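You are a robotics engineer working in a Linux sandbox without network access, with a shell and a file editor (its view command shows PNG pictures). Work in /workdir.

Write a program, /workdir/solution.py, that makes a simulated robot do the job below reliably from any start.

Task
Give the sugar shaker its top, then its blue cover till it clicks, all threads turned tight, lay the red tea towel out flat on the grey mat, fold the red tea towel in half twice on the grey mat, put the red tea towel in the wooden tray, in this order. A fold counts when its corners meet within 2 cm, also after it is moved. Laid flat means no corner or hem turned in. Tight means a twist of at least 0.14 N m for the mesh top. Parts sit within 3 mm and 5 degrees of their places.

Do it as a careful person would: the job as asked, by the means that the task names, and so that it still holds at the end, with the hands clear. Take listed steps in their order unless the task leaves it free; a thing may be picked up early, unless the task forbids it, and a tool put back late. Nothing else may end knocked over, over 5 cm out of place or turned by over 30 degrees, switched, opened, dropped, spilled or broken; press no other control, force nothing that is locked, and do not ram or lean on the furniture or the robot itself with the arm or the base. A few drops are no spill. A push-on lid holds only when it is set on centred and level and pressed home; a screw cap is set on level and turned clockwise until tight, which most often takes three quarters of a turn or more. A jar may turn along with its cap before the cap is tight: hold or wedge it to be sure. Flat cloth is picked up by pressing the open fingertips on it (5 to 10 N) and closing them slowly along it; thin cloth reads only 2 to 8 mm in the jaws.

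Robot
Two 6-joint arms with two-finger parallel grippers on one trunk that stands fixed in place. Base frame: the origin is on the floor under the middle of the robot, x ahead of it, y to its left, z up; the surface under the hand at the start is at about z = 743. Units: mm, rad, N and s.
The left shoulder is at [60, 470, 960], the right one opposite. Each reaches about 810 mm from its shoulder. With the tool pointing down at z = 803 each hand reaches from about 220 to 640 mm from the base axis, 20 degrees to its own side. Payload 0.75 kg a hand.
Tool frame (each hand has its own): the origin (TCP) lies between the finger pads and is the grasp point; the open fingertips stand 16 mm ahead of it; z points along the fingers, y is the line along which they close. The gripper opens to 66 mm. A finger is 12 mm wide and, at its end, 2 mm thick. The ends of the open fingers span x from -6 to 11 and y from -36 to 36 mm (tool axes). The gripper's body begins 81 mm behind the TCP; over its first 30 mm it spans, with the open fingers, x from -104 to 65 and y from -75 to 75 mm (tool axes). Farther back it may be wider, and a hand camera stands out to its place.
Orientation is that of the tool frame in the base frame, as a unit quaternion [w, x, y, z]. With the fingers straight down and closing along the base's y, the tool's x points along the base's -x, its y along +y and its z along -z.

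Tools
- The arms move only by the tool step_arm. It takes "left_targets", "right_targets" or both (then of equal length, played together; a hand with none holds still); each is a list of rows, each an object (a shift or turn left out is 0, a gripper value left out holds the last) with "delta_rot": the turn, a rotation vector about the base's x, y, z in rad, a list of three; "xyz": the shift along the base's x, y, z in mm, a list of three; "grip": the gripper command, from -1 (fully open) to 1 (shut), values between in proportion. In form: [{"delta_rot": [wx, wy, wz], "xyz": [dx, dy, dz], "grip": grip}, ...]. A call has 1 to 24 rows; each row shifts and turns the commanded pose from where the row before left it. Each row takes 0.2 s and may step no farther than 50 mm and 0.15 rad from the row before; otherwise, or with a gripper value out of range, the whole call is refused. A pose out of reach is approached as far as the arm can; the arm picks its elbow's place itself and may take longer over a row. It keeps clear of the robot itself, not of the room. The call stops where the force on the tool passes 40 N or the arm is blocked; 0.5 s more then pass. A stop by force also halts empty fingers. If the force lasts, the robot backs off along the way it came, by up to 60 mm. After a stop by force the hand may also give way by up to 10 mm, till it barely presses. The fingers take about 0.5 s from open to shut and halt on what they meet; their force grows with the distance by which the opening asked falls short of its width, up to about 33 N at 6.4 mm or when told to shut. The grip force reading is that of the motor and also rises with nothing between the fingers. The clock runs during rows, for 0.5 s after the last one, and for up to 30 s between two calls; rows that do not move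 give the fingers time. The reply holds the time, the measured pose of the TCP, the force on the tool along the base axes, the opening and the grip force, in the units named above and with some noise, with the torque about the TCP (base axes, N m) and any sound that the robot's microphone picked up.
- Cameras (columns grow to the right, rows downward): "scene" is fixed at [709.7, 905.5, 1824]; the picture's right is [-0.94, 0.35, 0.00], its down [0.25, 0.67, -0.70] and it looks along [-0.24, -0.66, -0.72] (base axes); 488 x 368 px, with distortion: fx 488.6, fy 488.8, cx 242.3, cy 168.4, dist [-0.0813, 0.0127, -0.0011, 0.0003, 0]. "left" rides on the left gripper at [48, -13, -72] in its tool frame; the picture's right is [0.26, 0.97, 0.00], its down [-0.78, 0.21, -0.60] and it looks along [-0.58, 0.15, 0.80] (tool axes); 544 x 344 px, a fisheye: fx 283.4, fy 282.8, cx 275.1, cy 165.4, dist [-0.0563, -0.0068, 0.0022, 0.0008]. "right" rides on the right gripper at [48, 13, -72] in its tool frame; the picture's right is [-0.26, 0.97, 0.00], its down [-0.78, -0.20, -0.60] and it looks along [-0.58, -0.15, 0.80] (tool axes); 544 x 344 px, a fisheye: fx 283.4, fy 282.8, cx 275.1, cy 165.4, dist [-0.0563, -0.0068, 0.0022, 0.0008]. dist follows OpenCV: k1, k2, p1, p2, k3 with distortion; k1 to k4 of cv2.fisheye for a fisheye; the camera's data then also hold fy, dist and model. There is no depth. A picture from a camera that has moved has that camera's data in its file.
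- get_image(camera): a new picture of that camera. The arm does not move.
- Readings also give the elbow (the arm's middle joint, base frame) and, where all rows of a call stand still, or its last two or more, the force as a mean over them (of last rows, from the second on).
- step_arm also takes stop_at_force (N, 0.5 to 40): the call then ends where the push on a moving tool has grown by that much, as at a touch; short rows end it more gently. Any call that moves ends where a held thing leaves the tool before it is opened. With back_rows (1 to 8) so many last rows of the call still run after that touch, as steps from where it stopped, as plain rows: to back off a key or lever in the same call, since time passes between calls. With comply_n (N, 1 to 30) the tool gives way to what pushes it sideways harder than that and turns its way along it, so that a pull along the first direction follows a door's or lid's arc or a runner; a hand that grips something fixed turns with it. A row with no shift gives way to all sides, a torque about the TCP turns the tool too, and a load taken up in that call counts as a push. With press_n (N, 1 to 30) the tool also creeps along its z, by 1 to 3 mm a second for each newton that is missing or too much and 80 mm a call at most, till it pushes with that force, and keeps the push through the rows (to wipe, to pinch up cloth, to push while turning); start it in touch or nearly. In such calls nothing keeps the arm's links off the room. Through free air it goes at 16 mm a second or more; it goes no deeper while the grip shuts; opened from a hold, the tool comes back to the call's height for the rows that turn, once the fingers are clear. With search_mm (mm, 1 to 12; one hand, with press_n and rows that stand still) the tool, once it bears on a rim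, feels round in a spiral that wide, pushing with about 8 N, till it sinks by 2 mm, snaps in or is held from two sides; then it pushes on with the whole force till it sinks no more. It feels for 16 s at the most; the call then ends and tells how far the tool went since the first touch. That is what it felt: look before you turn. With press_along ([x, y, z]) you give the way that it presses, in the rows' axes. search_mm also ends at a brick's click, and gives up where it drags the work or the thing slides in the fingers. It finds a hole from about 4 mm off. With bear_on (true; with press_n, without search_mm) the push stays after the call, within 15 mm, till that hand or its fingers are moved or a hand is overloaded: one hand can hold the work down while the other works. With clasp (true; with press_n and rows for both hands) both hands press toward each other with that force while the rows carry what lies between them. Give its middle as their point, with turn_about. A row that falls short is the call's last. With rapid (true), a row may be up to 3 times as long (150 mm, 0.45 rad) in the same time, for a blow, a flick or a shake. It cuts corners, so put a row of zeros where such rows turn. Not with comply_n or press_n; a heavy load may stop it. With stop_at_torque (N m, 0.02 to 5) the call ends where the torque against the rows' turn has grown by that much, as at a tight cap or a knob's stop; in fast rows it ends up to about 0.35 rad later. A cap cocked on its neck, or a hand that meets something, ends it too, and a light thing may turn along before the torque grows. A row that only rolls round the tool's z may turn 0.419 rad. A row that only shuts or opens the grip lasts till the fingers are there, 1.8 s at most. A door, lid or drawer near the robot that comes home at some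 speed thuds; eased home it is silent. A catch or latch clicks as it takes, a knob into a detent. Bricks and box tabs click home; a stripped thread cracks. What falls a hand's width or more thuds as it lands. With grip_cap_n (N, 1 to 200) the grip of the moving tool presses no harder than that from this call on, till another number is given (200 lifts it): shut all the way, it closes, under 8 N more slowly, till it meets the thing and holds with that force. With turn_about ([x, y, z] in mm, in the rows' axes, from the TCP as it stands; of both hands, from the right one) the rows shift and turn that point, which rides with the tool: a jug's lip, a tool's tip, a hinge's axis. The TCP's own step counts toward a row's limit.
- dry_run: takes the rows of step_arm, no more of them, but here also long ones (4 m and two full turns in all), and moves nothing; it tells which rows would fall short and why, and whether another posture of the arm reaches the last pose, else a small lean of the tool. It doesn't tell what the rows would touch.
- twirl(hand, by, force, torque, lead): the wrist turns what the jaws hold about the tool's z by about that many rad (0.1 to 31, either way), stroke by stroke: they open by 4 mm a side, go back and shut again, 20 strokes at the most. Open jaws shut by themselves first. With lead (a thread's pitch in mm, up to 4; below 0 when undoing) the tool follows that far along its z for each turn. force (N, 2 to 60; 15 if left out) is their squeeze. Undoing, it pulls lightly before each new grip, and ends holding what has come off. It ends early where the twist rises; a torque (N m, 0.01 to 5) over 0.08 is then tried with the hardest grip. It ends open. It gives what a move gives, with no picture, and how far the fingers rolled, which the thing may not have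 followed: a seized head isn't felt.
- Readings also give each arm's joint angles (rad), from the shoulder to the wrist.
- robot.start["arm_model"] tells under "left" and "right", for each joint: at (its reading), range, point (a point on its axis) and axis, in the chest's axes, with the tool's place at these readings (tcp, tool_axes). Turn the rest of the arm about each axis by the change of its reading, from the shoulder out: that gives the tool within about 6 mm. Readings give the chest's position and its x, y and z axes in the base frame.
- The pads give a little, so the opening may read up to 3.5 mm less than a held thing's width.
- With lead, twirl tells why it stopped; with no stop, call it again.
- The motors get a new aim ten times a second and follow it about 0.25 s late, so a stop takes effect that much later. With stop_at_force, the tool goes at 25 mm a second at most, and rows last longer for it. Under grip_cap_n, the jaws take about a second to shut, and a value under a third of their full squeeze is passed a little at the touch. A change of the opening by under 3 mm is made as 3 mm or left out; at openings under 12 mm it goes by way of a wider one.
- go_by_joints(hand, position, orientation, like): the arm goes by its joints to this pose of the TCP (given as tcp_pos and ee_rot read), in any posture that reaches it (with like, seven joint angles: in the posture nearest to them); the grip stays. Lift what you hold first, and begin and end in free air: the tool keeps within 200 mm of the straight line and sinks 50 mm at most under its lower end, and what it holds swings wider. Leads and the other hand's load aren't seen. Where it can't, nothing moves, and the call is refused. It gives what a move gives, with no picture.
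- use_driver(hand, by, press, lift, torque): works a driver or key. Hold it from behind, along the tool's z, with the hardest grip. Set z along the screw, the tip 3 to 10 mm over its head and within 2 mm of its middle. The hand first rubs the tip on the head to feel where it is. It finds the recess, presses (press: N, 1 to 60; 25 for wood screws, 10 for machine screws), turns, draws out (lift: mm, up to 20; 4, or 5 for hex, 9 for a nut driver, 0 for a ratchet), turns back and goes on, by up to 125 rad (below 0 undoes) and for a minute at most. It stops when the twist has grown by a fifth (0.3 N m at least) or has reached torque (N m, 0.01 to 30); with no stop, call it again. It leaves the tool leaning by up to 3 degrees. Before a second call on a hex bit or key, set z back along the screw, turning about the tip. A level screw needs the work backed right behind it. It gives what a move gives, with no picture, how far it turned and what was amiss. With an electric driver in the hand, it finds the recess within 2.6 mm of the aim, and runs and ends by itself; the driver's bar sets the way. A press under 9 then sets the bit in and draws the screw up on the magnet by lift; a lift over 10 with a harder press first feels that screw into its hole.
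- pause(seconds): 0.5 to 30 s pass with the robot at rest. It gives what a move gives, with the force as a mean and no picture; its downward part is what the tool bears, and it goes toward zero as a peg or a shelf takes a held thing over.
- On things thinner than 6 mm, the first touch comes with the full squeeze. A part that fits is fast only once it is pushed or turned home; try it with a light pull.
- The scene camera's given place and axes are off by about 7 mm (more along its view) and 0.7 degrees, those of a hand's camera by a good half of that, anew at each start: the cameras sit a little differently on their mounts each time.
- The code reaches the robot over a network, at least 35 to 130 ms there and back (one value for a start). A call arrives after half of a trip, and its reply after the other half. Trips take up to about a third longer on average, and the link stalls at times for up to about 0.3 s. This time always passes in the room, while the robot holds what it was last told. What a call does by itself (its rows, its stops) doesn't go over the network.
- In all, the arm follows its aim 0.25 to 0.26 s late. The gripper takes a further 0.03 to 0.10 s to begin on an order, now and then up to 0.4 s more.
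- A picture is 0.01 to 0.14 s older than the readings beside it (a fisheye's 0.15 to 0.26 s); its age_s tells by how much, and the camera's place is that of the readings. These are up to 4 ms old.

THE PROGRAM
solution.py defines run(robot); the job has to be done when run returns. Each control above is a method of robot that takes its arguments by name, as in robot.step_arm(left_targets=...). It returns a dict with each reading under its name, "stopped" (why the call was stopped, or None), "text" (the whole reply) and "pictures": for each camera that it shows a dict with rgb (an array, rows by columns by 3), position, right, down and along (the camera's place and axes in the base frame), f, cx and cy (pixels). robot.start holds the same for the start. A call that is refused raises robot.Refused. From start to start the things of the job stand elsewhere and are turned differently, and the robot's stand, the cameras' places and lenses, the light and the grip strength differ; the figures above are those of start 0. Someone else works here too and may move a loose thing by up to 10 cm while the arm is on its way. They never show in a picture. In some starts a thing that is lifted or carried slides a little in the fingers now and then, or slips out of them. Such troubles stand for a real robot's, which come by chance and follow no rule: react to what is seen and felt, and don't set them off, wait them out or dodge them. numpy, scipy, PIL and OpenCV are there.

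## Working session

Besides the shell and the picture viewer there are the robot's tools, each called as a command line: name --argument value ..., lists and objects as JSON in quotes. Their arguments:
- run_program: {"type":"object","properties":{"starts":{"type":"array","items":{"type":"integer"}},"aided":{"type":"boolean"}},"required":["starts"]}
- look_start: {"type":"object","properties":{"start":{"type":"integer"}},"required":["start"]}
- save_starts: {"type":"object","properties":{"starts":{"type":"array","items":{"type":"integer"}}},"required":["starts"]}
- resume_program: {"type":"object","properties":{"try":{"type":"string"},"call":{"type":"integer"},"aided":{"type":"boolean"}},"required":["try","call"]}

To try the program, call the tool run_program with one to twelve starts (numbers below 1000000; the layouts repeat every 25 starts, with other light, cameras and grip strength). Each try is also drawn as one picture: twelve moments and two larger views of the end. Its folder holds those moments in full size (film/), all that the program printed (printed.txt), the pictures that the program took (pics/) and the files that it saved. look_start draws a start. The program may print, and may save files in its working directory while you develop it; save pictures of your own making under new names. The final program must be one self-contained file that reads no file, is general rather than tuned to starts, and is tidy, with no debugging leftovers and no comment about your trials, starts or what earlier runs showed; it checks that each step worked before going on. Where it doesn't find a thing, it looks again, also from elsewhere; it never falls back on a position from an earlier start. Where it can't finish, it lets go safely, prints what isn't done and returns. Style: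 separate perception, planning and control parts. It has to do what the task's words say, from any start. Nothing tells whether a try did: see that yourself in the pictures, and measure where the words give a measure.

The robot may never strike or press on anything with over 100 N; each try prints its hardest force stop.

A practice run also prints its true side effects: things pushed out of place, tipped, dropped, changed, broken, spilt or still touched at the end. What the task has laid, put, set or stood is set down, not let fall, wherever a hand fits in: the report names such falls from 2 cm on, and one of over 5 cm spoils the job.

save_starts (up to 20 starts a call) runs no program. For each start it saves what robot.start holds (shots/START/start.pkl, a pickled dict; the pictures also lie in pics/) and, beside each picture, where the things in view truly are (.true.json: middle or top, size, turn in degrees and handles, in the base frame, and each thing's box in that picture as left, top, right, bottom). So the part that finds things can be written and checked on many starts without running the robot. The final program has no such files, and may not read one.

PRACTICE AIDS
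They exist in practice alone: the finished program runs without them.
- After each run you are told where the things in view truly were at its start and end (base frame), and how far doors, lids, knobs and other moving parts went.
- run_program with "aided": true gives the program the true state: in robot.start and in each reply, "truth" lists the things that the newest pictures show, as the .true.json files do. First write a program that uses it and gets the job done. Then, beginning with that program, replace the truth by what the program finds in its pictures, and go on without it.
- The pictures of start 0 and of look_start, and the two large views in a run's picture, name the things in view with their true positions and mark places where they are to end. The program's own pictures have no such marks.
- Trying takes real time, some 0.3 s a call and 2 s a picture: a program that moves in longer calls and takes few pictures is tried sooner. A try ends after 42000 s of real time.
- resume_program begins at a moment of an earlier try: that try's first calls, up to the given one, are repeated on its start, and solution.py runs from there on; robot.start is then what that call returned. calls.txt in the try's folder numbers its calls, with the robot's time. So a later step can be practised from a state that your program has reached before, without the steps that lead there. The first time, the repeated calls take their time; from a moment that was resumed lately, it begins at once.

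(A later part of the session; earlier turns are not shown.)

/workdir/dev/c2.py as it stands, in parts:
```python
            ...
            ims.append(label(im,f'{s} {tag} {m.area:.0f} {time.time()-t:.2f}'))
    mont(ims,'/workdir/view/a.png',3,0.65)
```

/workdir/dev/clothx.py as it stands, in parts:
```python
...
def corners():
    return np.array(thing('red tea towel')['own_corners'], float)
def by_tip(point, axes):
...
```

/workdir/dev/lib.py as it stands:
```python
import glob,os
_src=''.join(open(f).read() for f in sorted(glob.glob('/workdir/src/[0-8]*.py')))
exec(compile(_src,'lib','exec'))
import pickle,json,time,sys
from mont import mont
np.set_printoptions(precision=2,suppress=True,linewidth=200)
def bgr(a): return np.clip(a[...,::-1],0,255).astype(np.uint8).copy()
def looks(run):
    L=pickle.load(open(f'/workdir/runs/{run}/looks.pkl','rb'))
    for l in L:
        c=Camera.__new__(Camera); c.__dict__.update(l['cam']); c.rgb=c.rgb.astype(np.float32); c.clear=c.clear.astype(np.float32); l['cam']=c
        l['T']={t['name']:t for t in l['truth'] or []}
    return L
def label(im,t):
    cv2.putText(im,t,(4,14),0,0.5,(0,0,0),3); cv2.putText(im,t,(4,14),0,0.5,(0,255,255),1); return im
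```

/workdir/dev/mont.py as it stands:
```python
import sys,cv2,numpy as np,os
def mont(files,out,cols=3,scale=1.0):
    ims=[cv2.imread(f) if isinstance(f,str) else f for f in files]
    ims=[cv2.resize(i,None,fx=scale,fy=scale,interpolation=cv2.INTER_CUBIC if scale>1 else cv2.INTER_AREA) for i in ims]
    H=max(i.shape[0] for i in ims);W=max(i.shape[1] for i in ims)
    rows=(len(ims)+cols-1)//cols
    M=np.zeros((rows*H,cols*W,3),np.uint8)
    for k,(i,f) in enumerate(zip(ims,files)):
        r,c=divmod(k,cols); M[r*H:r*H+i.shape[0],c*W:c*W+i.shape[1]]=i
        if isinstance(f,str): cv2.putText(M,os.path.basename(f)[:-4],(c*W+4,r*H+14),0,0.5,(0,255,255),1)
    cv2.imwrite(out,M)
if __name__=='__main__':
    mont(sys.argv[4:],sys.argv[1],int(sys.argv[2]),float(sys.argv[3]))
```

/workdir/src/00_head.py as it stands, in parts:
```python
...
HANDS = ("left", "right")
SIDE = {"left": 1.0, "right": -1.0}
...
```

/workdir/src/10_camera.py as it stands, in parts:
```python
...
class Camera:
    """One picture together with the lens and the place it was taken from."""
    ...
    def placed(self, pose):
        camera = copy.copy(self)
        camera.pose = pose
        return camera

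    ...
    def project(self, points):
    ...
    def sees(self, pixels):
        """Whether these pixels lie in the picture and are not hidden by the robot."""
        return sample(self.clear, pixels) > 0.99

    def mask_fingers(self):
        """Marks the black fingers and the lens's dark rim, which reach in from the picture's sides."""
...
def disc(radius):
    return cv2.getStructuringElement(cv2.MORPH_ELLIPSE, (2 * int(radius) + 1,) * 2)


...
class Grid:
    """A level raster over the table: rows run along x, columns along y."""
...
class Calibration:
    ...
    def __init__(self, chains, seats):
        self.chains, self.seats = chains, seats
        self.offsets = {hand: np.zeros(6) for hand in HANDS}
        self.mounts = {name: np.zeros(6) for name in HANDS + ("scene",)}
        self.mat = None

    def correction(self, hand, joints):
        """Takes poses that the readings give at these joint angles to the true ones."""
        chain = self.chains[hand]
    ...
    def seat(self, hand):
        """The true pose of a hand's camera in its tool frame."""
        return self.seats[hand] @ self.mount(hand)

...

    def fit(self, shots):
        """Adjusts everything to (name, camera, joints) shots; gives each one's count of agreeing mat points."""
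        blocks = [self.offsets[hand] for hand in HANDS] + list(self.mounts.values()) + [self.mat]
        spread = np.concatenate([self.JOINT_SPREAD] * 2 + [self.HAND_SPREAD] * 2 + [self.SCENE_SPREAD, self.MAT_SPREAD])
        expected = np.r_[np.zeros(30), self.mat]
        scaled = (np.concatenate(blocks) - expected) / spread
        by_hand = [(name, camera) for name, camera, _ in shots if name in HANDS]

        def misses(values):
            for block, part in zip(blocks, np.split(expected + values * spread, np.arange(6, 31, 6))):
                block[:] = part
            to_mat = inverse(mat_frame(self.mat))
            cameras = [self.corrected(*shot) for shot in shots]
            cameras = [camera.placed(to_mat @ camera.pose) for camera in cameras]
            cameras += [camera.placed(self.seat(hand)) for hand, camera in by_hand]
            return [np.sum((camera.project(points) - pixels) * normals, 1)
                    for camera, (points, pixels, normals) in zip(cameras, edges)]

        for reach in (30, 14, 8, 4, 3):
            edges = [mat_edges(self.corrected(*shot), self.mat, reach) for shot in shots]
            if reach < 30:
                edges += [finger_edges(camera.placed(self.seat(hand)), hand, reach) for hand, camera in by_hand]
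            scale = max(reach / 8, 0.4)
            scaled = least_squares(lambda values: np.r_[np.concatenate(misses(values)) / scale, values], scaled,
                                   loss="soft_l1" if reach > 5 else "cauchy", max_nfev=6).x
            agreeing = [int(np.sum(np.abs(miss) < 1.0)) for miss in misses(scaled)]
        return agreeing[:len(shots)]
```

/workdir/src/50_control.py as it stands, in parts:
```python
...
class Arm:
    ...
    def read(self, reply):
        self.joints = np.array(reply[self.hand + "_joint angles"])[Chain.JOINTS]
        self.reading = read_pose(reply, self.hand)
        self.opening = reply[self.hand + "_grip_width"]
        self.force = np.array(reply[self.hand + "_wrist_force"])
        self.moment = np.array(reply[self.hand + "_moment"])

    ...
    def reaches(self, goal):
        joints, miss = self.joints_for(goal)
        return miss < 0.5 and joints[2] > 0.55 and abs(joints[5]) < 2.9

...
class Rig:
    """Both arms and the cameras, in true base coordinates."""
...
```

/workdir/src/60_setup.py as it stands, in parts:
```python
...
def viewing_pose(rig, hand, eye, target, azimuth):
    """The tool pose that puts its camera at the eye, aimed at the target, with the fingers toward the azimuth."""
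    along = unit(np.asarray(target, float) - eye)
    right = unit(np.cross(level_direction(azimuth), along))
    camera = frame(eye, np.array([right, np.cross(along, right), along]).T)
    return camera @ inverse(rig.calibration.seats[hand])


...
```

run_program --starts '[0,1,2,3,4,5,6,7]' --aided true

```text
start 0: the program ran to its end; ended at 186 s after 124 calls; force stops 0; side effects: none; picture: runs/008_start0/film.png
truly, at the start (base frame, mm): shaker can middle [610.0, -385.0, 781.0], turned -101.0 degrees; mesh top middle [704.0, -457.0, 750.0], turned -82.0 degrees; blue cover middle [725.0, 241.0, 746.0], turned -55.0 degrees; red tea towel middle [428.0, 341.0, 762.0], its own corners [[390.0, 315.0, 742.0], [424.0, 227.0, 741.0], [496.0, 242.0, 770.0], [512.0, 443.0, 741.0]], 26% lying open; grey mat top [443.0, -60.0, 743.0], turned -90.0 degrees; linen tray top [399.0, -454.0, 745.0], turned -86.0 degrees; wooden tray middle [399.0, -454.0, 752.0], turned -86.0 degrees
truly, at the end (base frame, mm): shaker can middle [610.0, -385.0, 781.0], turned -101.0 degrees; mesh top middle [704.0, -457.0, 750.0], turned -82.0 degrees; blue cover middle [725.0, 241.0, 746.0], turned -55.0 degrees; red tea towel middle [422.0, 150.0, 765.0], its own corners [[456.0, 146.0, 744.0], [400.0, 139.0, 744.0], [441.0, 170.0, 745.0], [307.0, 148.0, 775.0]], 19% lying open; grey mat top [443.0, -60.0, 743.0], turned -90.0 degrees; linen tray top [399.0, -454.0, 745.0], turned -86.0 degrees; wooden tray middle [399.0, -454.0, 752.0], turned -86.0 degrees

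start 1: the program ran to its end; ended at 132 s after 91 calls; force stops 0; side effects: none; picture: runs/008_start1/film.png
truly, at the start (base frame, mm): shaker can middle [684.0, -273.0, 781.0], turned -67.0 degrees; mesh top middle [651.0, -395.0, 750.0], turned -125.0 degrees; blue cover middle [712.0, 243.0, 746.0], turned -71.0 degrees; red tea towel middle [428.0, 441.0, 762.0], its own corners [[390.0, 416.0, 742.0], [424.0, 328.0, 741.0], [496.0, 342.0, 770.0], [512.0, 543.0, 741.0]], 26% lying open; grey mat top [443.0, 40.0, 743.0], turned -90.0 degrees; linen tray top [411.0, -356.0, 745.0], turned -89.0 degrees; tea towel middle [68.0, 1048.0, 913.0], its own corners [[-46.0, 881.0, 911.0], [-41.0, 883.0, 913.0], [-43.0, 890.0, 914.0], [-42.0, 894.0, 916.0]], 26% lying open; wooden tray middle [411.0, -356.0, 752.0], turned -89.0 degrees
truly, at the end (base frame, mm): shaker can middle [684.0, -273.0, 781.0], turned -67.0 degrees; mesh top middle [651.0, -395.0, 750.0], turned -125.0 degrees; blue cover middle [712.0, 243.0, 746.0], turned -71.0 degrees; red tea towel middle [460.0, -168.0, 760.0], its own corners [[412.0, -210.0, 743.0], [367.0, -28.0, 744.0], [539.0, -235.0, 742.0], [368.0, -218.0, 749.0]], 31% lying open; grey mat top [443.0, 40.0, 743.0], turned -90.0 degrees; linen tray top [420.0, -348.0, 745.0], turned -89.0 degrees; wooden tray middle [420.0, -348.0, 752.0], turned -89.0 degrees

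start 2: the program ran to its end; ended at 78 s after 54 calls; force stops 0; side effects: none; picture: runs/008_start2/film.png
truly, at the start (base frame, mm): shaker can middle [715.0, -313.0, 781.0], turned -80.0 degrees; mesh top middle [632.0, -450.0, 750.0], turned -73.0 degrees; blue cover middle [704.0, 202.0, 746.0], turned -128.0 degrees; red tea towel middle [428.0, 341.0, 762.0], its own corners [[390.0, 315.0, 742.0], [424.0, 227.0, 741.0], [496.0, 242.0, 770.0], [512.0, 443.0, 741.0]], 26% lying open; grey mat top [443.0, -60.0, 743.0], turned -90.0 degrees; linen tray top [414.0, -475.0, 745.0], turned -89.0 degrees; wooden tray middle [414.0, -475.0, 752.0], turned -89.0 degrees; tea towel middle [68.0, 948.0, 913.0], its own corners [[-46.0, 781.0, 911.0], [-41.0, 783.0, 913.0], [-42.0, 790.0, 914.0], [-42.0, 794.0, 916.0]], 26% lying open
truly, at the end (base frame, mm): shaker can middle [715.0, -313.0, 781.0], turned -80.0 degrees; mesh top middle [632.0, -450.0, 750.0], turned -73.0 degrees; blue cover middle [704.0, 202.0, 746.0], turned -128.0 degrees; red tea towel middle [378.0, 156.0, 767.0], its own corners [[372.0, 73.0, 744.0], [374.0, 154.0, 744.0], [366.0, 62.0, 744.0], [450.0, 159.0, 744.0]], 17% lying open; grey mat top [443.0, -60.0, 743.0], turned -90.0 degrees; linen tray top [414.0, -475.0, 745.0], turned -89.0 degrees
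EXC LinAlgError('Singular matrix')

start 3: the program ran to its end; ended at 139 s after 107 calls; force stops 0; side effects: none; picture: runs/008_start3/film.png
truly, at the start (base frame, mm): shaker can middle [628.0, -389.0, 781.0], turned -90.0 degrees; mesh top middle [660.0, -480.0, 750.0], turned -121.0 degrees; blue cover middle [703.0, 241.0, 746.0], turned -70.0 degrees; red tea towel middle [428.0, 341.0, 762.0], its own corners [[390.0, 315.0, 742.0], [424.0, 227.0, 741.0], [496.0, 242.0, 770.0], [512.0, 443.0, 741.0]], 26% lying open; grey mat top [443.0, -60.0, 743.0], turned -90.0 degrees; linen tray top [422.0, -446.0, 745.0], turned -89.0 degrees; tea towel middle [68.0, 948.0, 913.0], its own corners [[-46.0, 781.0, 911.0], [-41.0, 783.0, 913.0], [-42.0, 790.0, 914.0], [-42.0, 794.0, 916.0]], 26% lying open; wooden tray middle [422.0, -446.0, 752.0], turned -89.0 degrees
truly, at the end (base frame, mm): shaker can middle [628.0, -389.0, 781.0], turned -90.0 degrees; mesh top middle [660.0, -480.0, 750.0], turned -121.0 degrees; blue cover middle [703.0, 241.0, 746.0], turned -70.0 degrees; red tea towel middle [403.0, 132.0, 758.0], its own corners [[443.0, 179.0, 744.0], [588.0, 146.0, 744.0], [404.0, 156.0, 744.0], [424.0, 55.0, 758.0]], 28% lying open; grey mat top [443.0, -60.0, 743.0], turned -90.0 degrees; linen tray top [422.0, -446.0, 745.0], turned -89.0 degrees; wooden tray middle [422.0, -446.0, 752.0], turned -89.0 degrees

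start 4: the program ran to its end; ended at 74 s after 54 calls; force stops 0; side effects: none; picture: runs/008_start4/film.png
truly, at the start (base frame, mm): shaker can middle [657.0, -384.0, 781.0], turned -100.0 degrees; mesh top middle [618.0, -460.0, 750.0], turned -96.0 degrees; blue cover middle [580.0, 264.0, 746.0], turned -94.0 degrees; red tea towel middle [428.0, 341.0, 762.0], its own corners [[390.0, 315.0, 742.0], [424.0, 227.0, 741.0], [496.0, 242.0, 770.0], [512.0, 443.0, 741.0]], 26% lying open; grey mat top [443.0, -60.0, 743.0], turned -90.0 degrees; linen tray top [414.0, -473.0, 745.0], turned -92.0 degrees; wooden tray middle [414.0, -473.0, 752.0], turned -92.0 degrees
truly, at the end (base frame, mm): shaker can middle [657.0, -384.0, 781.0], turned -100.0 degrees; mesh top middle [618.0, -460.0, 750.0], turned -96.0 degrees; blue cover middle [580.0, 264.0, 746.0], turned -94.0 degrees; red tea towel middle [399.0, 93.0, 765.0], its own corners [[338.0, 79.0, 751.0], [318.0, 4.0, 744.0], [533.0, 51.0, 756.0], [367.0, 142.0, 747.0]], 24% lying open; grey mat top [443.0, -60.0, 743.0], turned -90.0 degrees; linen tray top [414.0, -473.0, 745.0], turned -92.0 degrees
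EXC LinAlgError('Singular matrix')

start 5: the program ran to its end; ended at 152 s after 109 calls; force stops 0; side effects: none; picture: runs/008_start5/film.png
truly, at the start (base frame, mm): shaker can middle [658.0, -365.0, 781.0], turned -97.0 degrees; mesh top middle [626.0, -483.0, 750.0], turned -113.0 degrees; blue cover middle [661.0, 194.0, 746.0], turned -85.0 degrees; red tea towel middle [428.0, 341.0, 762.0], its own corners [[390.0, 316.0, 742.0], [424.0, 228.0, 741.0], [496.0, 242.0, 770.0], [512.0, 443.0, 741.0]], 26% lying open; grey mat top [443.0, -60.0, 743.0], turned -90.0 degrees; linen tray top [414.0, -457.0, 745.0], turned -94.0 degrees; tea towel middle [68.0, 948.0, 913.0], its own corners [[-46.0, 781.0, 911.0], [-41.0, 783.0, 913.0], [-42.0, 790.0, 914.0], [-42.0, 794.0, 916.0]], 26% lying open; wooden tray middle [414.0, -457.0, 752.0], turned -94.0 degrees
truly, at the end (base frame, mm): shaker can middle [658.0, -365.0, 781.0], turned -97.0 degrees; mesh top middle [626.0, -483.0, 750.0], turned -113.0 degrees; blue cover middle [661.0, 194.0, 746.0], turned -85.0 degrees; red tea towel middle [390.0, -23.0, 752.0], its own corners [[309.0, 113.0, 767.0], [514.0, 121.0, 744.0], [415.0, 24.0, 748.0], [322.0, -232.0, 744.0]], 42% lying open; grey mat top [443.0, -60.0, 743.0], turned -90.0 degrees; linen tray top [414.0, -457.0, 745.0], turned -94.0 degrees; wooden tray middle [414.0, -457.0, 752.0], turned -94.0 degrees

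start 6: the program ran to its end; ended at 96 s after 69 calls; force stops 0; side effects: none; picture: runs/008_start6/film.png
truly, at the start (base frame, mm): shaker can middle [650.0, -357.0, 781.0], turned -68.0 degrees; mesh top middle [637.0, -458.0, 750.0], turned -71.0 degrees; blue cover middle [563.0, 267.0, 746.0], turned -122.0 degrees; red tea towel middle [428.0, 341.0, 762.0], its own corners [[390.0, 315.0, 742.0], [424.0, 227.0, 741.0], [496.0, 242.0, 770.0], [512.0, 443.0, 741.0]], 26% lying open; grey mat top [443.0, -60.0, 743.0], turned -90.0 degrees; linen tray top [409.0, -456.0, 745.0], turned -93.0 degrees; wooden tray middle [409.0, -456.0, 752.0], turned -93.0 degrees
truly, at the end (base frame, mm): shaker can middle [650.0, -357.0, 781.0], turned -68.0 degrees; mesh top middle [637.0, -458.0, 750.0], turned -71.0 degrees; blue cover middle [564.0, 266.0, 746.0], turned -121.0 degrees; red tea towel middle [387.0, -130.0, 768.0], its own corners [[377.0, -151.0, 805.0], [407.0, -139.0, 762.0], [360.0, -60.0, 744.0], [385.0, -182.0, 744.0]], 15% lying open; grey mat top [443.0, -60.0, 743.0], turned -90.0 degrees; linen tray top [409.0, -456.0, 745.0], turned -93.0 degrees; wooden tray middle [409.0, -456.0, 752.0], turned -93.0 degrees
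EXC LinAlgError('Singular matrix')

start 7: the program ran to its end; ended at 170 s after 128 calls; force stops 0; side effects: none; picture: runs/008_start7/film.png
truly, at the start (base frame, mm): shaker can middle [717.0, -346.0, 781.0], turned -123.0 degrees; mesh top middle [654.0, -431.0, 750.0], turned -84.0 degrees; blue cover middle [570.0, 299.0, 746.0], turned -76.0 degrees; red tea towel middle [428.0, 341.0, 762.0], its own corners [[390.0, 315.0, 742.0], [424.0, 227.0, 741.0], [496.0, 242.0, 770.0], [512.0, 443.0, 741.0]], 26% lying open; grey mat top [443.0, -60.0, 743.0], turned -90.0 degrees; linen tray top [402.0, -469.0, 745.0], turned -86.0 degrees; wooden tray middle [402.0, -469.0, 752.0], turned -86.0 degrees
truly, at the end (base frame, mm): shaker can middle [717.0, -346.0, 781.0], turned -123.0 degrees; mesh top middle [654.0, -431.0, 750.0], turned -84.0 degrees; blue cover middle [570.0, 299.0, 746.0], turned -76.0 degrees; red tea towel middle [352.0, 108.0, 761.0], its own corners [[336.0, 143.0, 749.0], [435.0, 71.0, 745.0], [316.0, 141.0, 755.0], [453.0, 226.0, 753.0]], 23% lying open; grey mat top [443.0, -60.0, 743.0], turned -90.0 degrees; linen tray top [402.0, -469.0, 745.0], turned -86.0 degrees; wooden tray middle [402.0, -469.0, 752.0], turned -86.0 degrees
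```

```bash
cd /workdir; for s in 0 1 2 3 4 5 6 7; do echo == $s; grep -E "\] (closed|grip|tip|caught|held|openings)|slip|left the|out of reach|stopp|thud" runs/008_start$s/log.txt | sed -e 's/can .*| towel/ /' -e 's/[lr] p\[.* g[0-9.]* //' | cut -c1-170; done
```

```text
== 0
[34 50s] closed [444.5 341.1 743.4] 4.3
[39 62s] tip [ 364.6  -23.  1045. ] true [ 373.  -25. 1046.] sorted z [1046. 1117. 1172. 1271.]
[41 64s] tip [ 365.6  -23.4 1045.4] true [ 373.  -24. 1046.] 3
[44 68s] caught 1.6 length 259.96449491332663
[46 69s] grips [269.5 142.7  60.6 191.3] [ 31.4 114.6 215.4  57.7]
[54 80s] tip [330.6 -46.1 928.7] true [326.   3. 908.] sorted z [ 908. 1017. 1109. 1299.]
[56 82s] tip [330.6 -46.1 928.7] true [326.   3. 908.] 2
[59 86s] caught 1.6 length 399.11801981288266
[61 87s] grips [358.2 201.5  73.7 135.5] [ 26.2 218.4 420.1 312.6]
[69 98s] tip [332.   11.1 925.3] true [329. -28. 925.] sorted z [ 925.  997. 1168. 1309.]
[71 100s] tip [331.1  -7.6 924. ] true [329. -26. 925.] 2
[74 108s] caught 2.3 length 398.0112470512531
[76 109s] grips [393.8 330.6  72.3 170.6] [ 22.4 106.5 372.2 224.8]
[84 120s] tip [446.9  29.7 907.5] true [452.  28. 899.] sorted z [ 899.  990. 1107. 1301.]
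[86 122s] tip [446.7  31.6 911.7] true [452.  30. 899.] 3
[89 129s] caught 2.7 length 412.39832328716676
[91 130s] grips [373.9 182.2  40.3  98.7] [ 22.4 220.9 428.4 331.8]
[98 142s] grips [374.5 335.9  41.3 191.7] [407.4 504.3 379.4 391.2] 2.7 65.9
[99 146s] openings 2.7 65.9
[104 152s] held 0 take 3 176.00284088616297
[111 167s] closed [474.7 156.  746.9] 7.4
[117 175s] grips [324.9 151.9 240.2  20.3] [483.5 422.6 475.2 396. ] 2.0 0.0 190.2276471372491
== 1
[34 49s] closed [420.1 361.  742. ] 2.0
[39 61s] tip [369.1   6.5 863.1] true [367.  32. 853.] sorted z [ 853.  957. 1043. 1305.]
[41 63s] tip [371.   21.9 857. ] true [368.  31. 853.] 2
[44 66s] caught 1.6 length 450.5343504668908
[46 67s] grips [268.5   5.4 355.6 455.4] [166.  428.7 116.3  31. ]
[54 79s] tip [383.7  60.8 881.1] true [387.  65. 880.] sorted z [ 880.  990. 1049. 1328.]
[56 81s] tip [384.5  61.6 881.6] true [383.  63. 880.] 3
[59 84s] caught 0.0 length 441.22348810777993
[61 86s] grips [119.6  25.7 161.1 429.6] [331.2 442.8 272.4  31.8]
[64 90s] grips [534.3 412.4 487.5 405. ] [337.1 386.  272.1  28.2] 0.0 1.6
[65 94s]    . step_arm  [15, 15] 14.0s stopped in row 13 (right hand): the held thing left the tool; the commanded pose is now the measured one
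[65 94s] openings 0.0 0.0
[70 99s] held 1 take 2 272.8552729928451
[78 112s] closed [ 529.3 -225.6  766. ] 0.0
[84 121s] grips [549.5 423.7 580.5 555.4] [337.3 393.9 355.1 336.2] 0.0 0.0 225.8934077729404
== 2
[34 48s] closed [491.5 297.4 741.5] 5.2
[39 60s] tip [359.1  10.3 854.6] true [356. -34. 864.] sorted z [ 864.  904. 1125. 1312.]
[41 62s] tip [352.2 -27.  864.9] true [353. -35. 864.] 2
[44 65s] caught 0.0 length 438.61762651865126
[46 66s] grips [441.7 398.6  58.8 186.9] [ 24.8  30.5 427.7 255.2]
== 3
[34 44s] closed [502.9 429.8 744.5] 2.4
[40 58s] tip [318.2  19.3 869.1] true [317.  18. 868.] sorted z [ 868.  926. 1115. 1296.]
[42 60s] tip [319.3  19.4 869.1] true [319.  20. 868.] 2
[45 63s] caught 1.8 length 436.01535552108817
[47 64s] grips [382.6 437.9 196.7  26.9] [132.5  24.2 246.8 417.9]
[55 75s] tip [379.4   0.3 894.6] true [374.  57. 885.] sorted z [ 885.  984. 1083. 1301.]
[57 77s] tip [376.5   7.7 892.9] true [376.  55. 885.] 2
[61 82s] caught 1.8 length 423.33811273630295
[63 83s] grips [174.1 389.8 106.2  50.7] [234.6  21.5 341.7 432.2]
[71 94s] tip [408.8 -42.7 888. ] true [414. -58. 889.] sorted z [ 889.  984. 1124. 1317.]
[73 95s] tip [409.7 -43.  888.5] true [410. -58. 889.] 3
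[76 99s] caught 0.0 length 433.912279084647
[78 100s] grips [345.2 431.9 201.6  48.9] [129.9  20.3 218.  417.7]
[81 104s] grips [335.5 353.8 210.4  48.3] [560.2 446.1 418.1 448.6] 1.8 0.0
[82 108s] openings 1.8 0.0
[87 113s] held 1 take 2 84.1486779456457
[94 122s]    . step_arm {'press_n': 7} [11] 19.4s stopped in row 8 (left hand): the held thing left the tool; the commanded pose is now the measured one
[94 122s] closed [440.5 170.3 749.1] 6.9
[100 128s] grips [224.2 297.7 106.  156.6] [480.8 492.7 418.9 323.1] 2.1 0.0 192.66254456853
== 4
[34 45s] closed [437.4 359.6 744.8] 12.8
[39 56s] tip [ 386.3  -48.9 1005.3] true [ 399.  -30. 1011.] sorted z [1011. 1132. 1144. 1263.]
[41 58s] tip [ 389.3  -48.  1009. ] true [ 399.  -30. 1011.] 3
[44 61s] caught 0.0 length 302.3483017948681
[46 62s] grips [300.3 182.4  67.  168.5] [ 21.2 110.4 240.2 126.2]
== 5
[34 48s] closed [424.2 257.  741.8] 4.4
[39 59s] tip [428.6  24.  942.5] true [436.  30. 929.] sorted z [ 929. 1016. 1030. 1163.]
[41 61s] tip [426.5  20.4 941.4] true [434.  36. 929.] 3
[44 65s] caught 2.0 length 365.7429305249187
[46 66s] grips [291.1 149.2 282.3 381.2] [ 67.2 225.2 118.6  31.5]
[47 69s]    . step_arm  [7, 7] 11.5s stopped in row 7 (left hand): the held thing left the tool; the commanded pose is now the measured one
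[54 78s] tip [425.7  57.6 920.8] true [429.  66. 920.] sorted z [ 920.  976. 1157. 1285.]
[56 80s] tip [425.7  57.8 920.2] true [426.  69. 920.] 3
[59 83s] caught 1.8 length 398.85871295549845
[61 84s] grips [ 68.3  18.9 227.4 348.7] [342.4 397.9 159.9  31.3]
[69 96s] tip [362.7   0.6 886.4] true [359.   2. 884.] sorted z [ 884.  980. 1069. 1301.]
[71 98s] tip [364.5  -2.8 887.7] true [359.  -3. 884.] 3
[75 102s] caught 1.8 length 431.8187634248244
[77 103s] grips [253.   19.  350.  437.2] [170.8 396.  134.2  26.4]
[80 108s] grips [262.5  18.9 362.4 422.1] [323.1 405.4 241.4  27.8] 1.8 1.8
[84 114s] openings 1.8 1.8
[89 120s] held 3 take 0 357.562581934967
[96 135s] closed [484.7  40.7 745.9] 5.7
[102 142s] grips [  9.8 268.5 142.  320.2] [289.4 413.4 245.2  28. ] 2.0 1.8 147.2659275956827
== 6
[34 50s] closed [466.8 286.6 743.2] 3.8
[39 61s] tip [387.5   7.6 871.5] true [386.  12. 867.] sorted z [ 867.  969. 1057. 1327.]
[41 63s] tip [386.7   9.3 869.9] true [386.  10. 867.] 3
[44 66s] caught 1.3 length 434.04974397419835
[46 68s] grips [438.7 339.8  34.3 255.1] [ 29.9  83.4 439.2 181.1]
[54 79s] tip [386.9  34.3 926.8] true [379.  33. 907.] sorted z [ 907.  983. 1149. 1295.]
[56 81s] tip [383.2  39.9 919.5] true [381.  33. 907.] 3
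[59 84s] caught 0.0 length 399.4909686652391
[61 85s] grips [355.6 214.   36.3  70.3] [ 30.5 177.4 411.8 336.1]
== 7
[35 46s] closed [513.8 439.8 740.4] 13.8
[40 58s] tip [360.6   9.  872. ] true [348. -42. 879.] sorted z [ 879.  912. 1146. 1294.]
[42 60s] tip [351.  -30.4 880.3] true [345. -41. 879.] 2
[45 64s] caught 1.8 length 424.45448600505097
[47 65s] grips [391.9 425.3 160.9  33.3] [ 54.3  22.8 251.4 396.9]
[55 76s] tip [414.5  44.6 910. ] true [412.  46. 901.] sorted z [ 901.  996. 1121. 1299.]
[57 78s] tip [418.2  44.5 907.9] true [416.  44. 901.] 3
[60 82s] caught 2.1 length 413.2688607257042
[62 83s] grips [217.5 374.3  77.8  21.6] [210.6  21.5 323.1 414.4]
[70 94s] tip [414.9  -8.2 904.1] true [371. -91. 911.] sorted z [ 911.  984. 1111. 1298.]
[72 96s] tip [381.6 -88.7 911. ] true [372. -88. 910.] 2
[75 99s] caught 2.1 length 418.2656516186633
[77 100s] grips [343.7 416.4 214.1  22.4] [119.7  22.6 182.6 374.5]
[85 111s] tip [383.9  69.6 914.7] true [383.  74. 907.] sorted z [ 907. 1002. 1098. 1300.]
[87 113s] tip [385.7  70.4 915.1] true [380.  73. 907.] 3
[90 117s] caught 1.8 length 409.53124251135114
[92 118s] grips [166.  368.   75.2  23.4] [222.3  22.  317.4 409.7]
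[99 129s] grips [336.  377.  208.2  21.9] [512.7 396.7 384.6 389.4] 1.8 66.0
[103 135s] openings 1.8 66.0
[108 141s] held 1 take 2 192.41101839551706
[115 153s] closed [481.1 184.6 745.9] 4.2
[121 159s] grips [ 60.1 172.1  40.7 207.2] [401.8 347.4 415.2 467.1] 3.9 0.0 202.2733671366257
```

```bash
cd /workdir/dev && cat > sh2.py <<'EOF'
from lib import *
# sh2.py cols scale run:idx,idx ... 
ims=[]
for a in sys.argv[3:]:
    run,sel=a.split(':'); L=looks(run); idx=[]
    for t in sel.split(','):
        if t.lstrip('-').isdigit(): idx.append(int(t)%len(L))
        elif '..' in t: idx+=list(range(int(t.split('..')[0]),min(int(t.split('..')[1])+1,len(L))))
        else: idx+=[i for i,l in enumerate(L) if l['tag']==t]
    for i in idx:
        l=L[i]; im=bgr(l['cam'].rgb)
        if 'red tea towel' in l['T']:
            for k,u in enumerate(l['cam'].project(np.array(l['T']['red tea towel']['own_corners']))):
                if abs(u).max()<2000: cv2.circle(im,tuple(u.round().astype(int)),2,(0,255,0),-1); cv2.putText(im,str(k),tuple(u.round().astype(int)+3),0,0.4,(0,255,0),1)
        ims.append(label(im,f"{run[-7:]} {i} {l['name']} {l['tag']} {l['opening'].get(l['name'],'')}"))
mont(ims,'/workdir/view/a.png',int(sys.argv[1]),float(sys.argv[2]))
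EOF
python3 sh2.py 5 0.68 008_start1:7..11 008_start2:2..6 008_start4:2..6 008_start6:7..11 008_start3:12..16 008_start5:12..16
```

```text
(no output)
```

View /workdir/view/a.png

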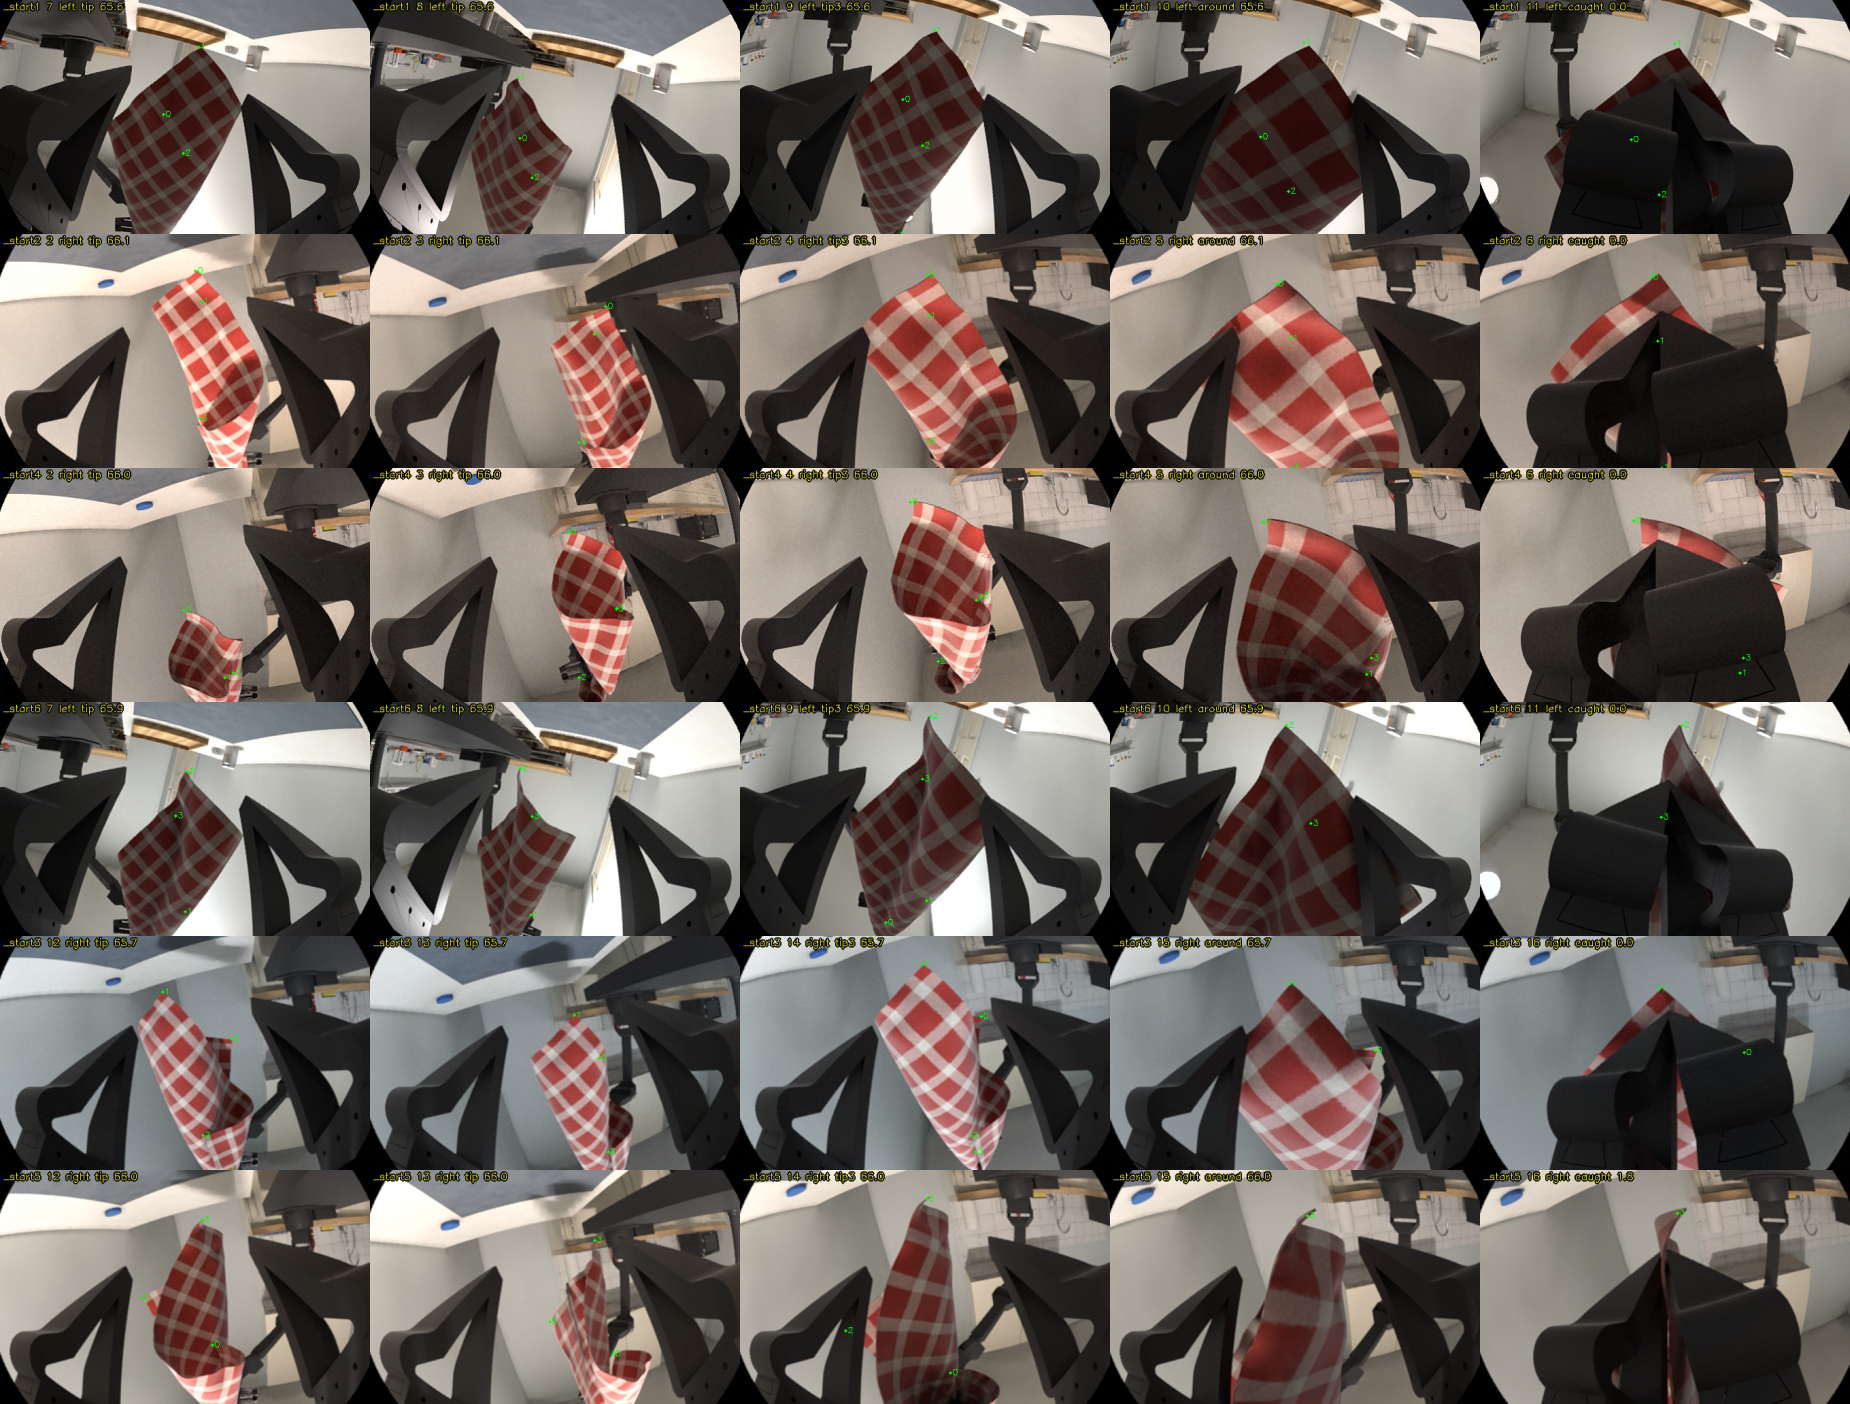

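```bash
cd /workdir/dev && python3 sh2.py 4 0.8 008_start5:17..30; grep -E "look (19|2.) " ../runs/008_start5/log.txt | sed -e 's/can .*| towel/ /'; grep -A12 "closed" ../runs/008_start5/log.txt | cut -c1-200 | head -8
```

```text
[88 120s] look 19 left triangle   own [[507, 60, 750], [317, 207, 758], [515, -79, 745], [286, -221, 757]] top 799.0 open 0.54
[89 120s] look 20 scene triangle   own [[507, 60, 750], [317, 207, 758], [515, -79, 745], [286, -221, 757]] top 799.0 open 0.54
[95 126s] look 21 left pressed   own [[509, 58, 744], [318, 206, 758], [515, -80, 745], [286, -221, 757]] top 799.0 open 0.54
[98 136s] look 22 left closed   own [[492, 37, 743], [331, 210, 762], [520, -87, 745], [287, -221, 756]] top 799.0 open 0.52
[102 142s] look 23 scene edge   own [[434, 141, 1077], [418, 162, 808], [454, 66, 964], [423, -170, 1065]] top 1106.0 open 0.17
[107 152s] look 24 left flat   own [[309, 113, 767], [514, 121, 744], [415, 24, 748], [322, -232, 744]] top 773.0 open 0.42
[108 152s] look 25 right flat   own [[309, 113, 767], [514, 121, 744], [415, 24, 748], [322, -232, 744]] top 773.0 open 0.42
[109 152s] look 26 scene flat   own [[309, 113, 767], [514, 121, 744], [415, 24, 748], [322, -232, 744]] top 773.0 open 0.42
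[34 48s] closed [424.2 257.  741.8] 4.4
[35 53s]    . step_arm  [19] 20.7s l p[377.4, 19.0, 1308.6] F[-6.8, 6.9, -5.3] M[0.08, 0.01, -0.09] w0.0 g26.0
[36 57s]    . step_arm  [18] 16.2s r p[333.5, -202.6, 935.3] F[-5.4, -1.9, 0.3] M[-0.13, 0.03, -0.13] w66.0 g0.2
[37 57s] look 2 right tip can [658, -365, 781] y-97 t0 | top [626, -483, 750] y-113 t0 | cover [661, 194, 746] y-85 t0 | towel own [[394, 36, 1016], [334, 19, 1163], [379, -56, 1030], [436, 26, 929]] 
[38 59s]    . step_arm  [7] 7.2s r p[459.6, -198.6, 959.6] F[-8.9, -1.2, -0.6] M[-0.06, -0.07, -0.16] w66.0 g0.1
[39 59s] look 3 right tip can [658, -365, 781] y-97 t0 | top [626, -483, 750] y-113 t0 | cover [661, 194, 746] y-85 t0 | towel own [[393, 38, 1016], [333, 18, 1163], [382, -55, 1030], [436, 30, 929]] 
[39 59s] tip [428.6  24.  942.5] true [436.  30. 929.] sorted z [ 929. 1016. 1030. 1163.]
[40 61s]    . step_arm  [7] 8.8s r p[445.3, -83.9, 986.9] F[6.7, 2.5, -2.0] M[0.04, 0.01, 0.19] w66.0 g0.0
```

View /workdir/view/a.png

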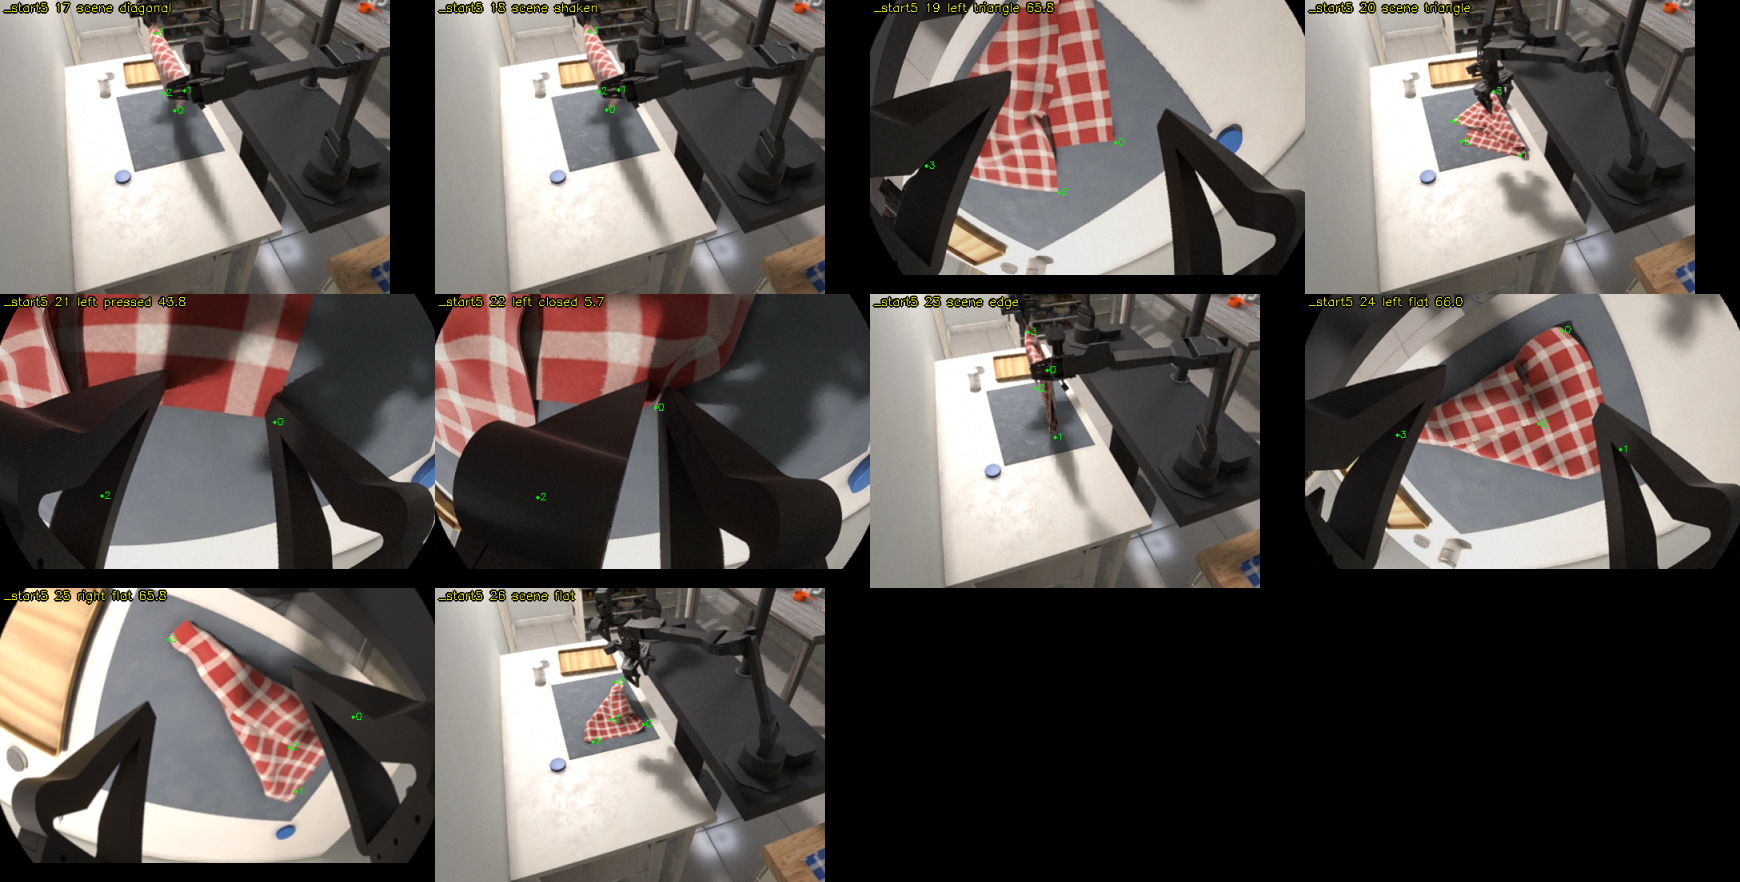

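```bash
cd /workdir && python3 - <<'EOF'
p='src/10_camera.py'; s=open(p).read()
s=s.replace('''        self.mat = None

    def correction''','''        self.mat = None
        self.windows = {}

    def correction''')
s=s.replace('''    def fit(self, shots):''','''    def learn_windows(self, shots):
        """Notes which pixels of each hand's camera see past its open fingers."""
        for hand in HANDS:
            clear = np.mean([camera.clear for name, camera, _ in shots if name == hand], axis=0) > 0.45
            clear = cv2.morphologyEx(clear.astype(np.uint8), cv2.MORPH_OPEN, disc(6))
            _, labels, stats, _ = cv2.connectedComponentsWithStats(clear)
            self.windows[hand] = (labels == 1 + stats[1:, cv2.CC_STAT_AREA].argmax()).astype(np.float32)

    def fit(self, shots):''')
open(p,'w').write(s)
EOF
cd dev && cat > ov.py <<'EOF'
from lib import *
from PIL import Image
def loadrig(run):
    d=pickle.load(open(f'/workdir/runs/{run}/cal.pkl','rb'))
    class R: start=d['start']
    rig=Rig(R); c=rig.calibration; c.offsets,c.mounts,c.mat=d['offsets'],d['mounts'],d['mat']
    if 'windows' in d: c.windows=d['windows']; return rig
    shots=[]
    for h in HANDS:
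        for f in sorted(glob.glob(f'/workdir/runs/{run}/pics/*_{h}.png'))[1:8]:
            cam=Camera(dict(d['start']['pictures'][h],rgb=np.array(Image.open(f).convert('RGB')))); cam.mask_fingers(); shots.append((h,cam,None))
    c.learn_windows(shots)
    return rig
if __name__=='__main__':
    ims=[]
    for s in range(8):
        rig=loadrig(f'008_start{s}')
        for h in HANDS: ims.append((np.dstack([rig.calibration.windows[h]]*3)*255).astype(np.uint8))
    mont(ims,'/workdir/view/a.png',4,0.4)
    g=Grid((-195,200,-270,275),10.0); P=np.dstack([g.xy,np.zeros(g.xy.shape[:2])])
    cams={h:Camera(rig.robot.start['pictures'][h]) for h in HANDS}
    for h in HANDS: cams[h].clear=rig.calibration.windows[h]
    res=[]
    rng=np.random.default_rng(0)
    for it in range(6000):
        e=rng.uniform([-230,110,250],[-80,260,400]); t=rng.uniform([-120,0,0],[60,160,0]); az=rng.uniform(-0.9,0.3)
        seen=np.zeros(P.shape[:2],bool)
        for h in HANDS:
            m=np.array([1,SIDE[h],1]); T=viewing_pose(rig,h,e*m,t*m,az*SIDE[h]); c=cams[h].placed(T@rig.calibration.seats[h]); seen|=c.sees(c.project(P))
        res.append((seen.mean(),e,t,az))
    res.sort(key=lambda r:-r[0]+r[1][2]*2e-4); n=0
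    for r in res[:300]:
        ok=True
        for mat in ([443,-60,743],[443,40,743],[493,-110,743]):
            for h in HANDS:
                m=np.array([1,SIDE[h],1]); T=viewing_pose(rig,h,mat+r[1]*m,mat+r[2]*m,r[3]*SIDE[h]); ok=ok and rig.arms[h].reaches(T)
        if ok: print(r,T[:3,3]-mat); n+=1
        if n>10: break
EOF
python3 ov.py
```

```text
(np.float64(1.0), array([-188.84,  253.02,  250.51]), array([-105.31,    5.59,    0.  ]), -0.43296418487350724) [-171.89 -192.86  188.87]
(np.float64(1.0), array([-187.14,  225.18,  252.64]), array([-96.63,  41.48,   0.  ]), -0.5130019483840886) [-165.9  -175.86  183.19]
(np.float64(1.0), array([-175.49,  219.44,  257.41]), array([-98.72,  40.45,   0.  ]), -0.4465748440676812) [-157.89 -170.93  186.4 ]
(np.float64(1.0), array([-220.98,  230.45,  258.86]), array([-89.25,  15.32,   0.  ]), -0.510356723174826) [-192.07 -178.24  194.49]
(np.float64(1.0), array([-156.66,  201.82,  260.72]), array([-77.99,  21.07,   0.  ]), -0.34099581499021103) [-138.86 -153.14  189.87]
(np.float64(0.9990909090909091), array([-180.59,  166.91,  256.7 ]), array([-117.24,   35.46,    0.  ]), -0.5273056229395271) [-164.96 -128.48  179.34]
(np.float64(1.0), array([-141.56,  192.43,  263.51]), array([-83.6 ,   1.63,   0.  ]), -0.31547472627549156) [-129.54 -141.63  192.94]
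(np.float64(1.0), array([-160.36,  230.47,  267.82]), array([-99.53,   6.97,   0.  ]), -0.46231559115639526) [-148.61 -175.23  200.62]
(np.float64(1.0), array([-188.17,  258.08,  270.08]), array([-18.05, 127.86,   0.  ]), 0.29709598556760064) [-147.52 -222.85  200.71]
(np.float64(0.9972727272727273), array([-157.46,  188.16,  260.09]), array([-94.25,  19.48,   0.  ]), -0.4598758266488107) [-143.21 -141.66  187.01]
(np.float64(0.9972727272727273), array([-209.97,  236.19,  260.71]), array([-22.5 , 134.09,   0.  ]), 0.2637864798730022) [-163.7  -207.52  191.83]
```

View /workdir/view/a.png

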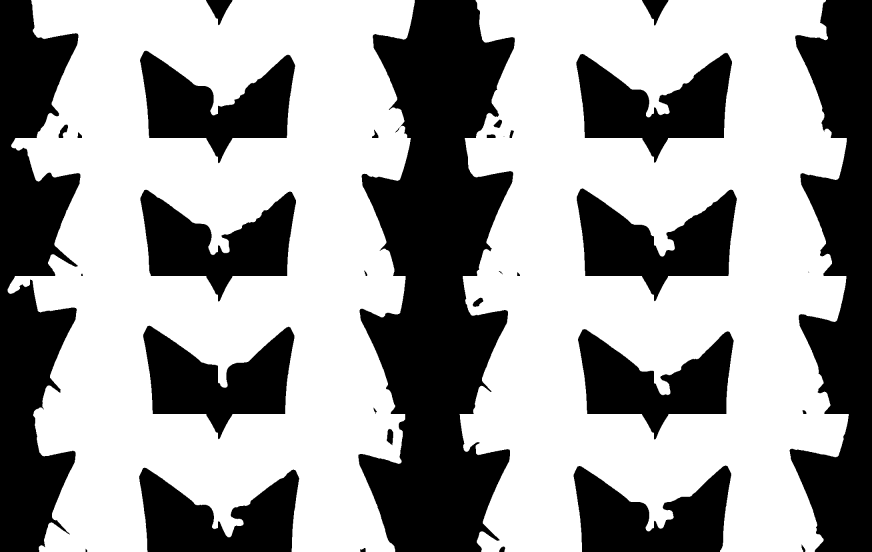

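```bash
cd /workdir/dev && cat > fm.py <<'EOF'
from ov import *
FINGER=np.array([[-4,31,16],[11,31,16],[11,37,16],[-4,37,16],[-16,31,-60],[24,31,-55],[26,50,-25],[30,62,-45],[30,62,-70],[-16,31,-80]],float)
ims=[]
for s,k in ((0,3),(1,7),(1,8),(3,12),(5,19),(7,2),(4,3),(6,8),(2,1)):
    rig=loadrig(f'008_start{s}'); l=looks(f'008_start{s}')[k]; h=l['name']; c=l['cam'].placed(rig.calibration.seat(h)); im=bgr(c.rgb*1.5)
    for sg in (1,-1):
        P=FINGER*[1,sg,1]; P=np.concatenate([np.linspace(a,b,6) for a in P for b in P])
        cv2.polylines(im,[cv2.convexHull(c.project(P).astype(np.int32))],True,(0,255,0),1)
    cv2.circle(im,tuple(c.centre.astype(int)),int(c.focal[0]*0.95),(0,255,255),1)
    ims.append(label(im,f'{s} {h} {c.focal[0]:.0f}'))
mont(ims,'/workdir/view/a.png',3,1.0)
EOF
python3 fm.py
```

```text
(no output)
```

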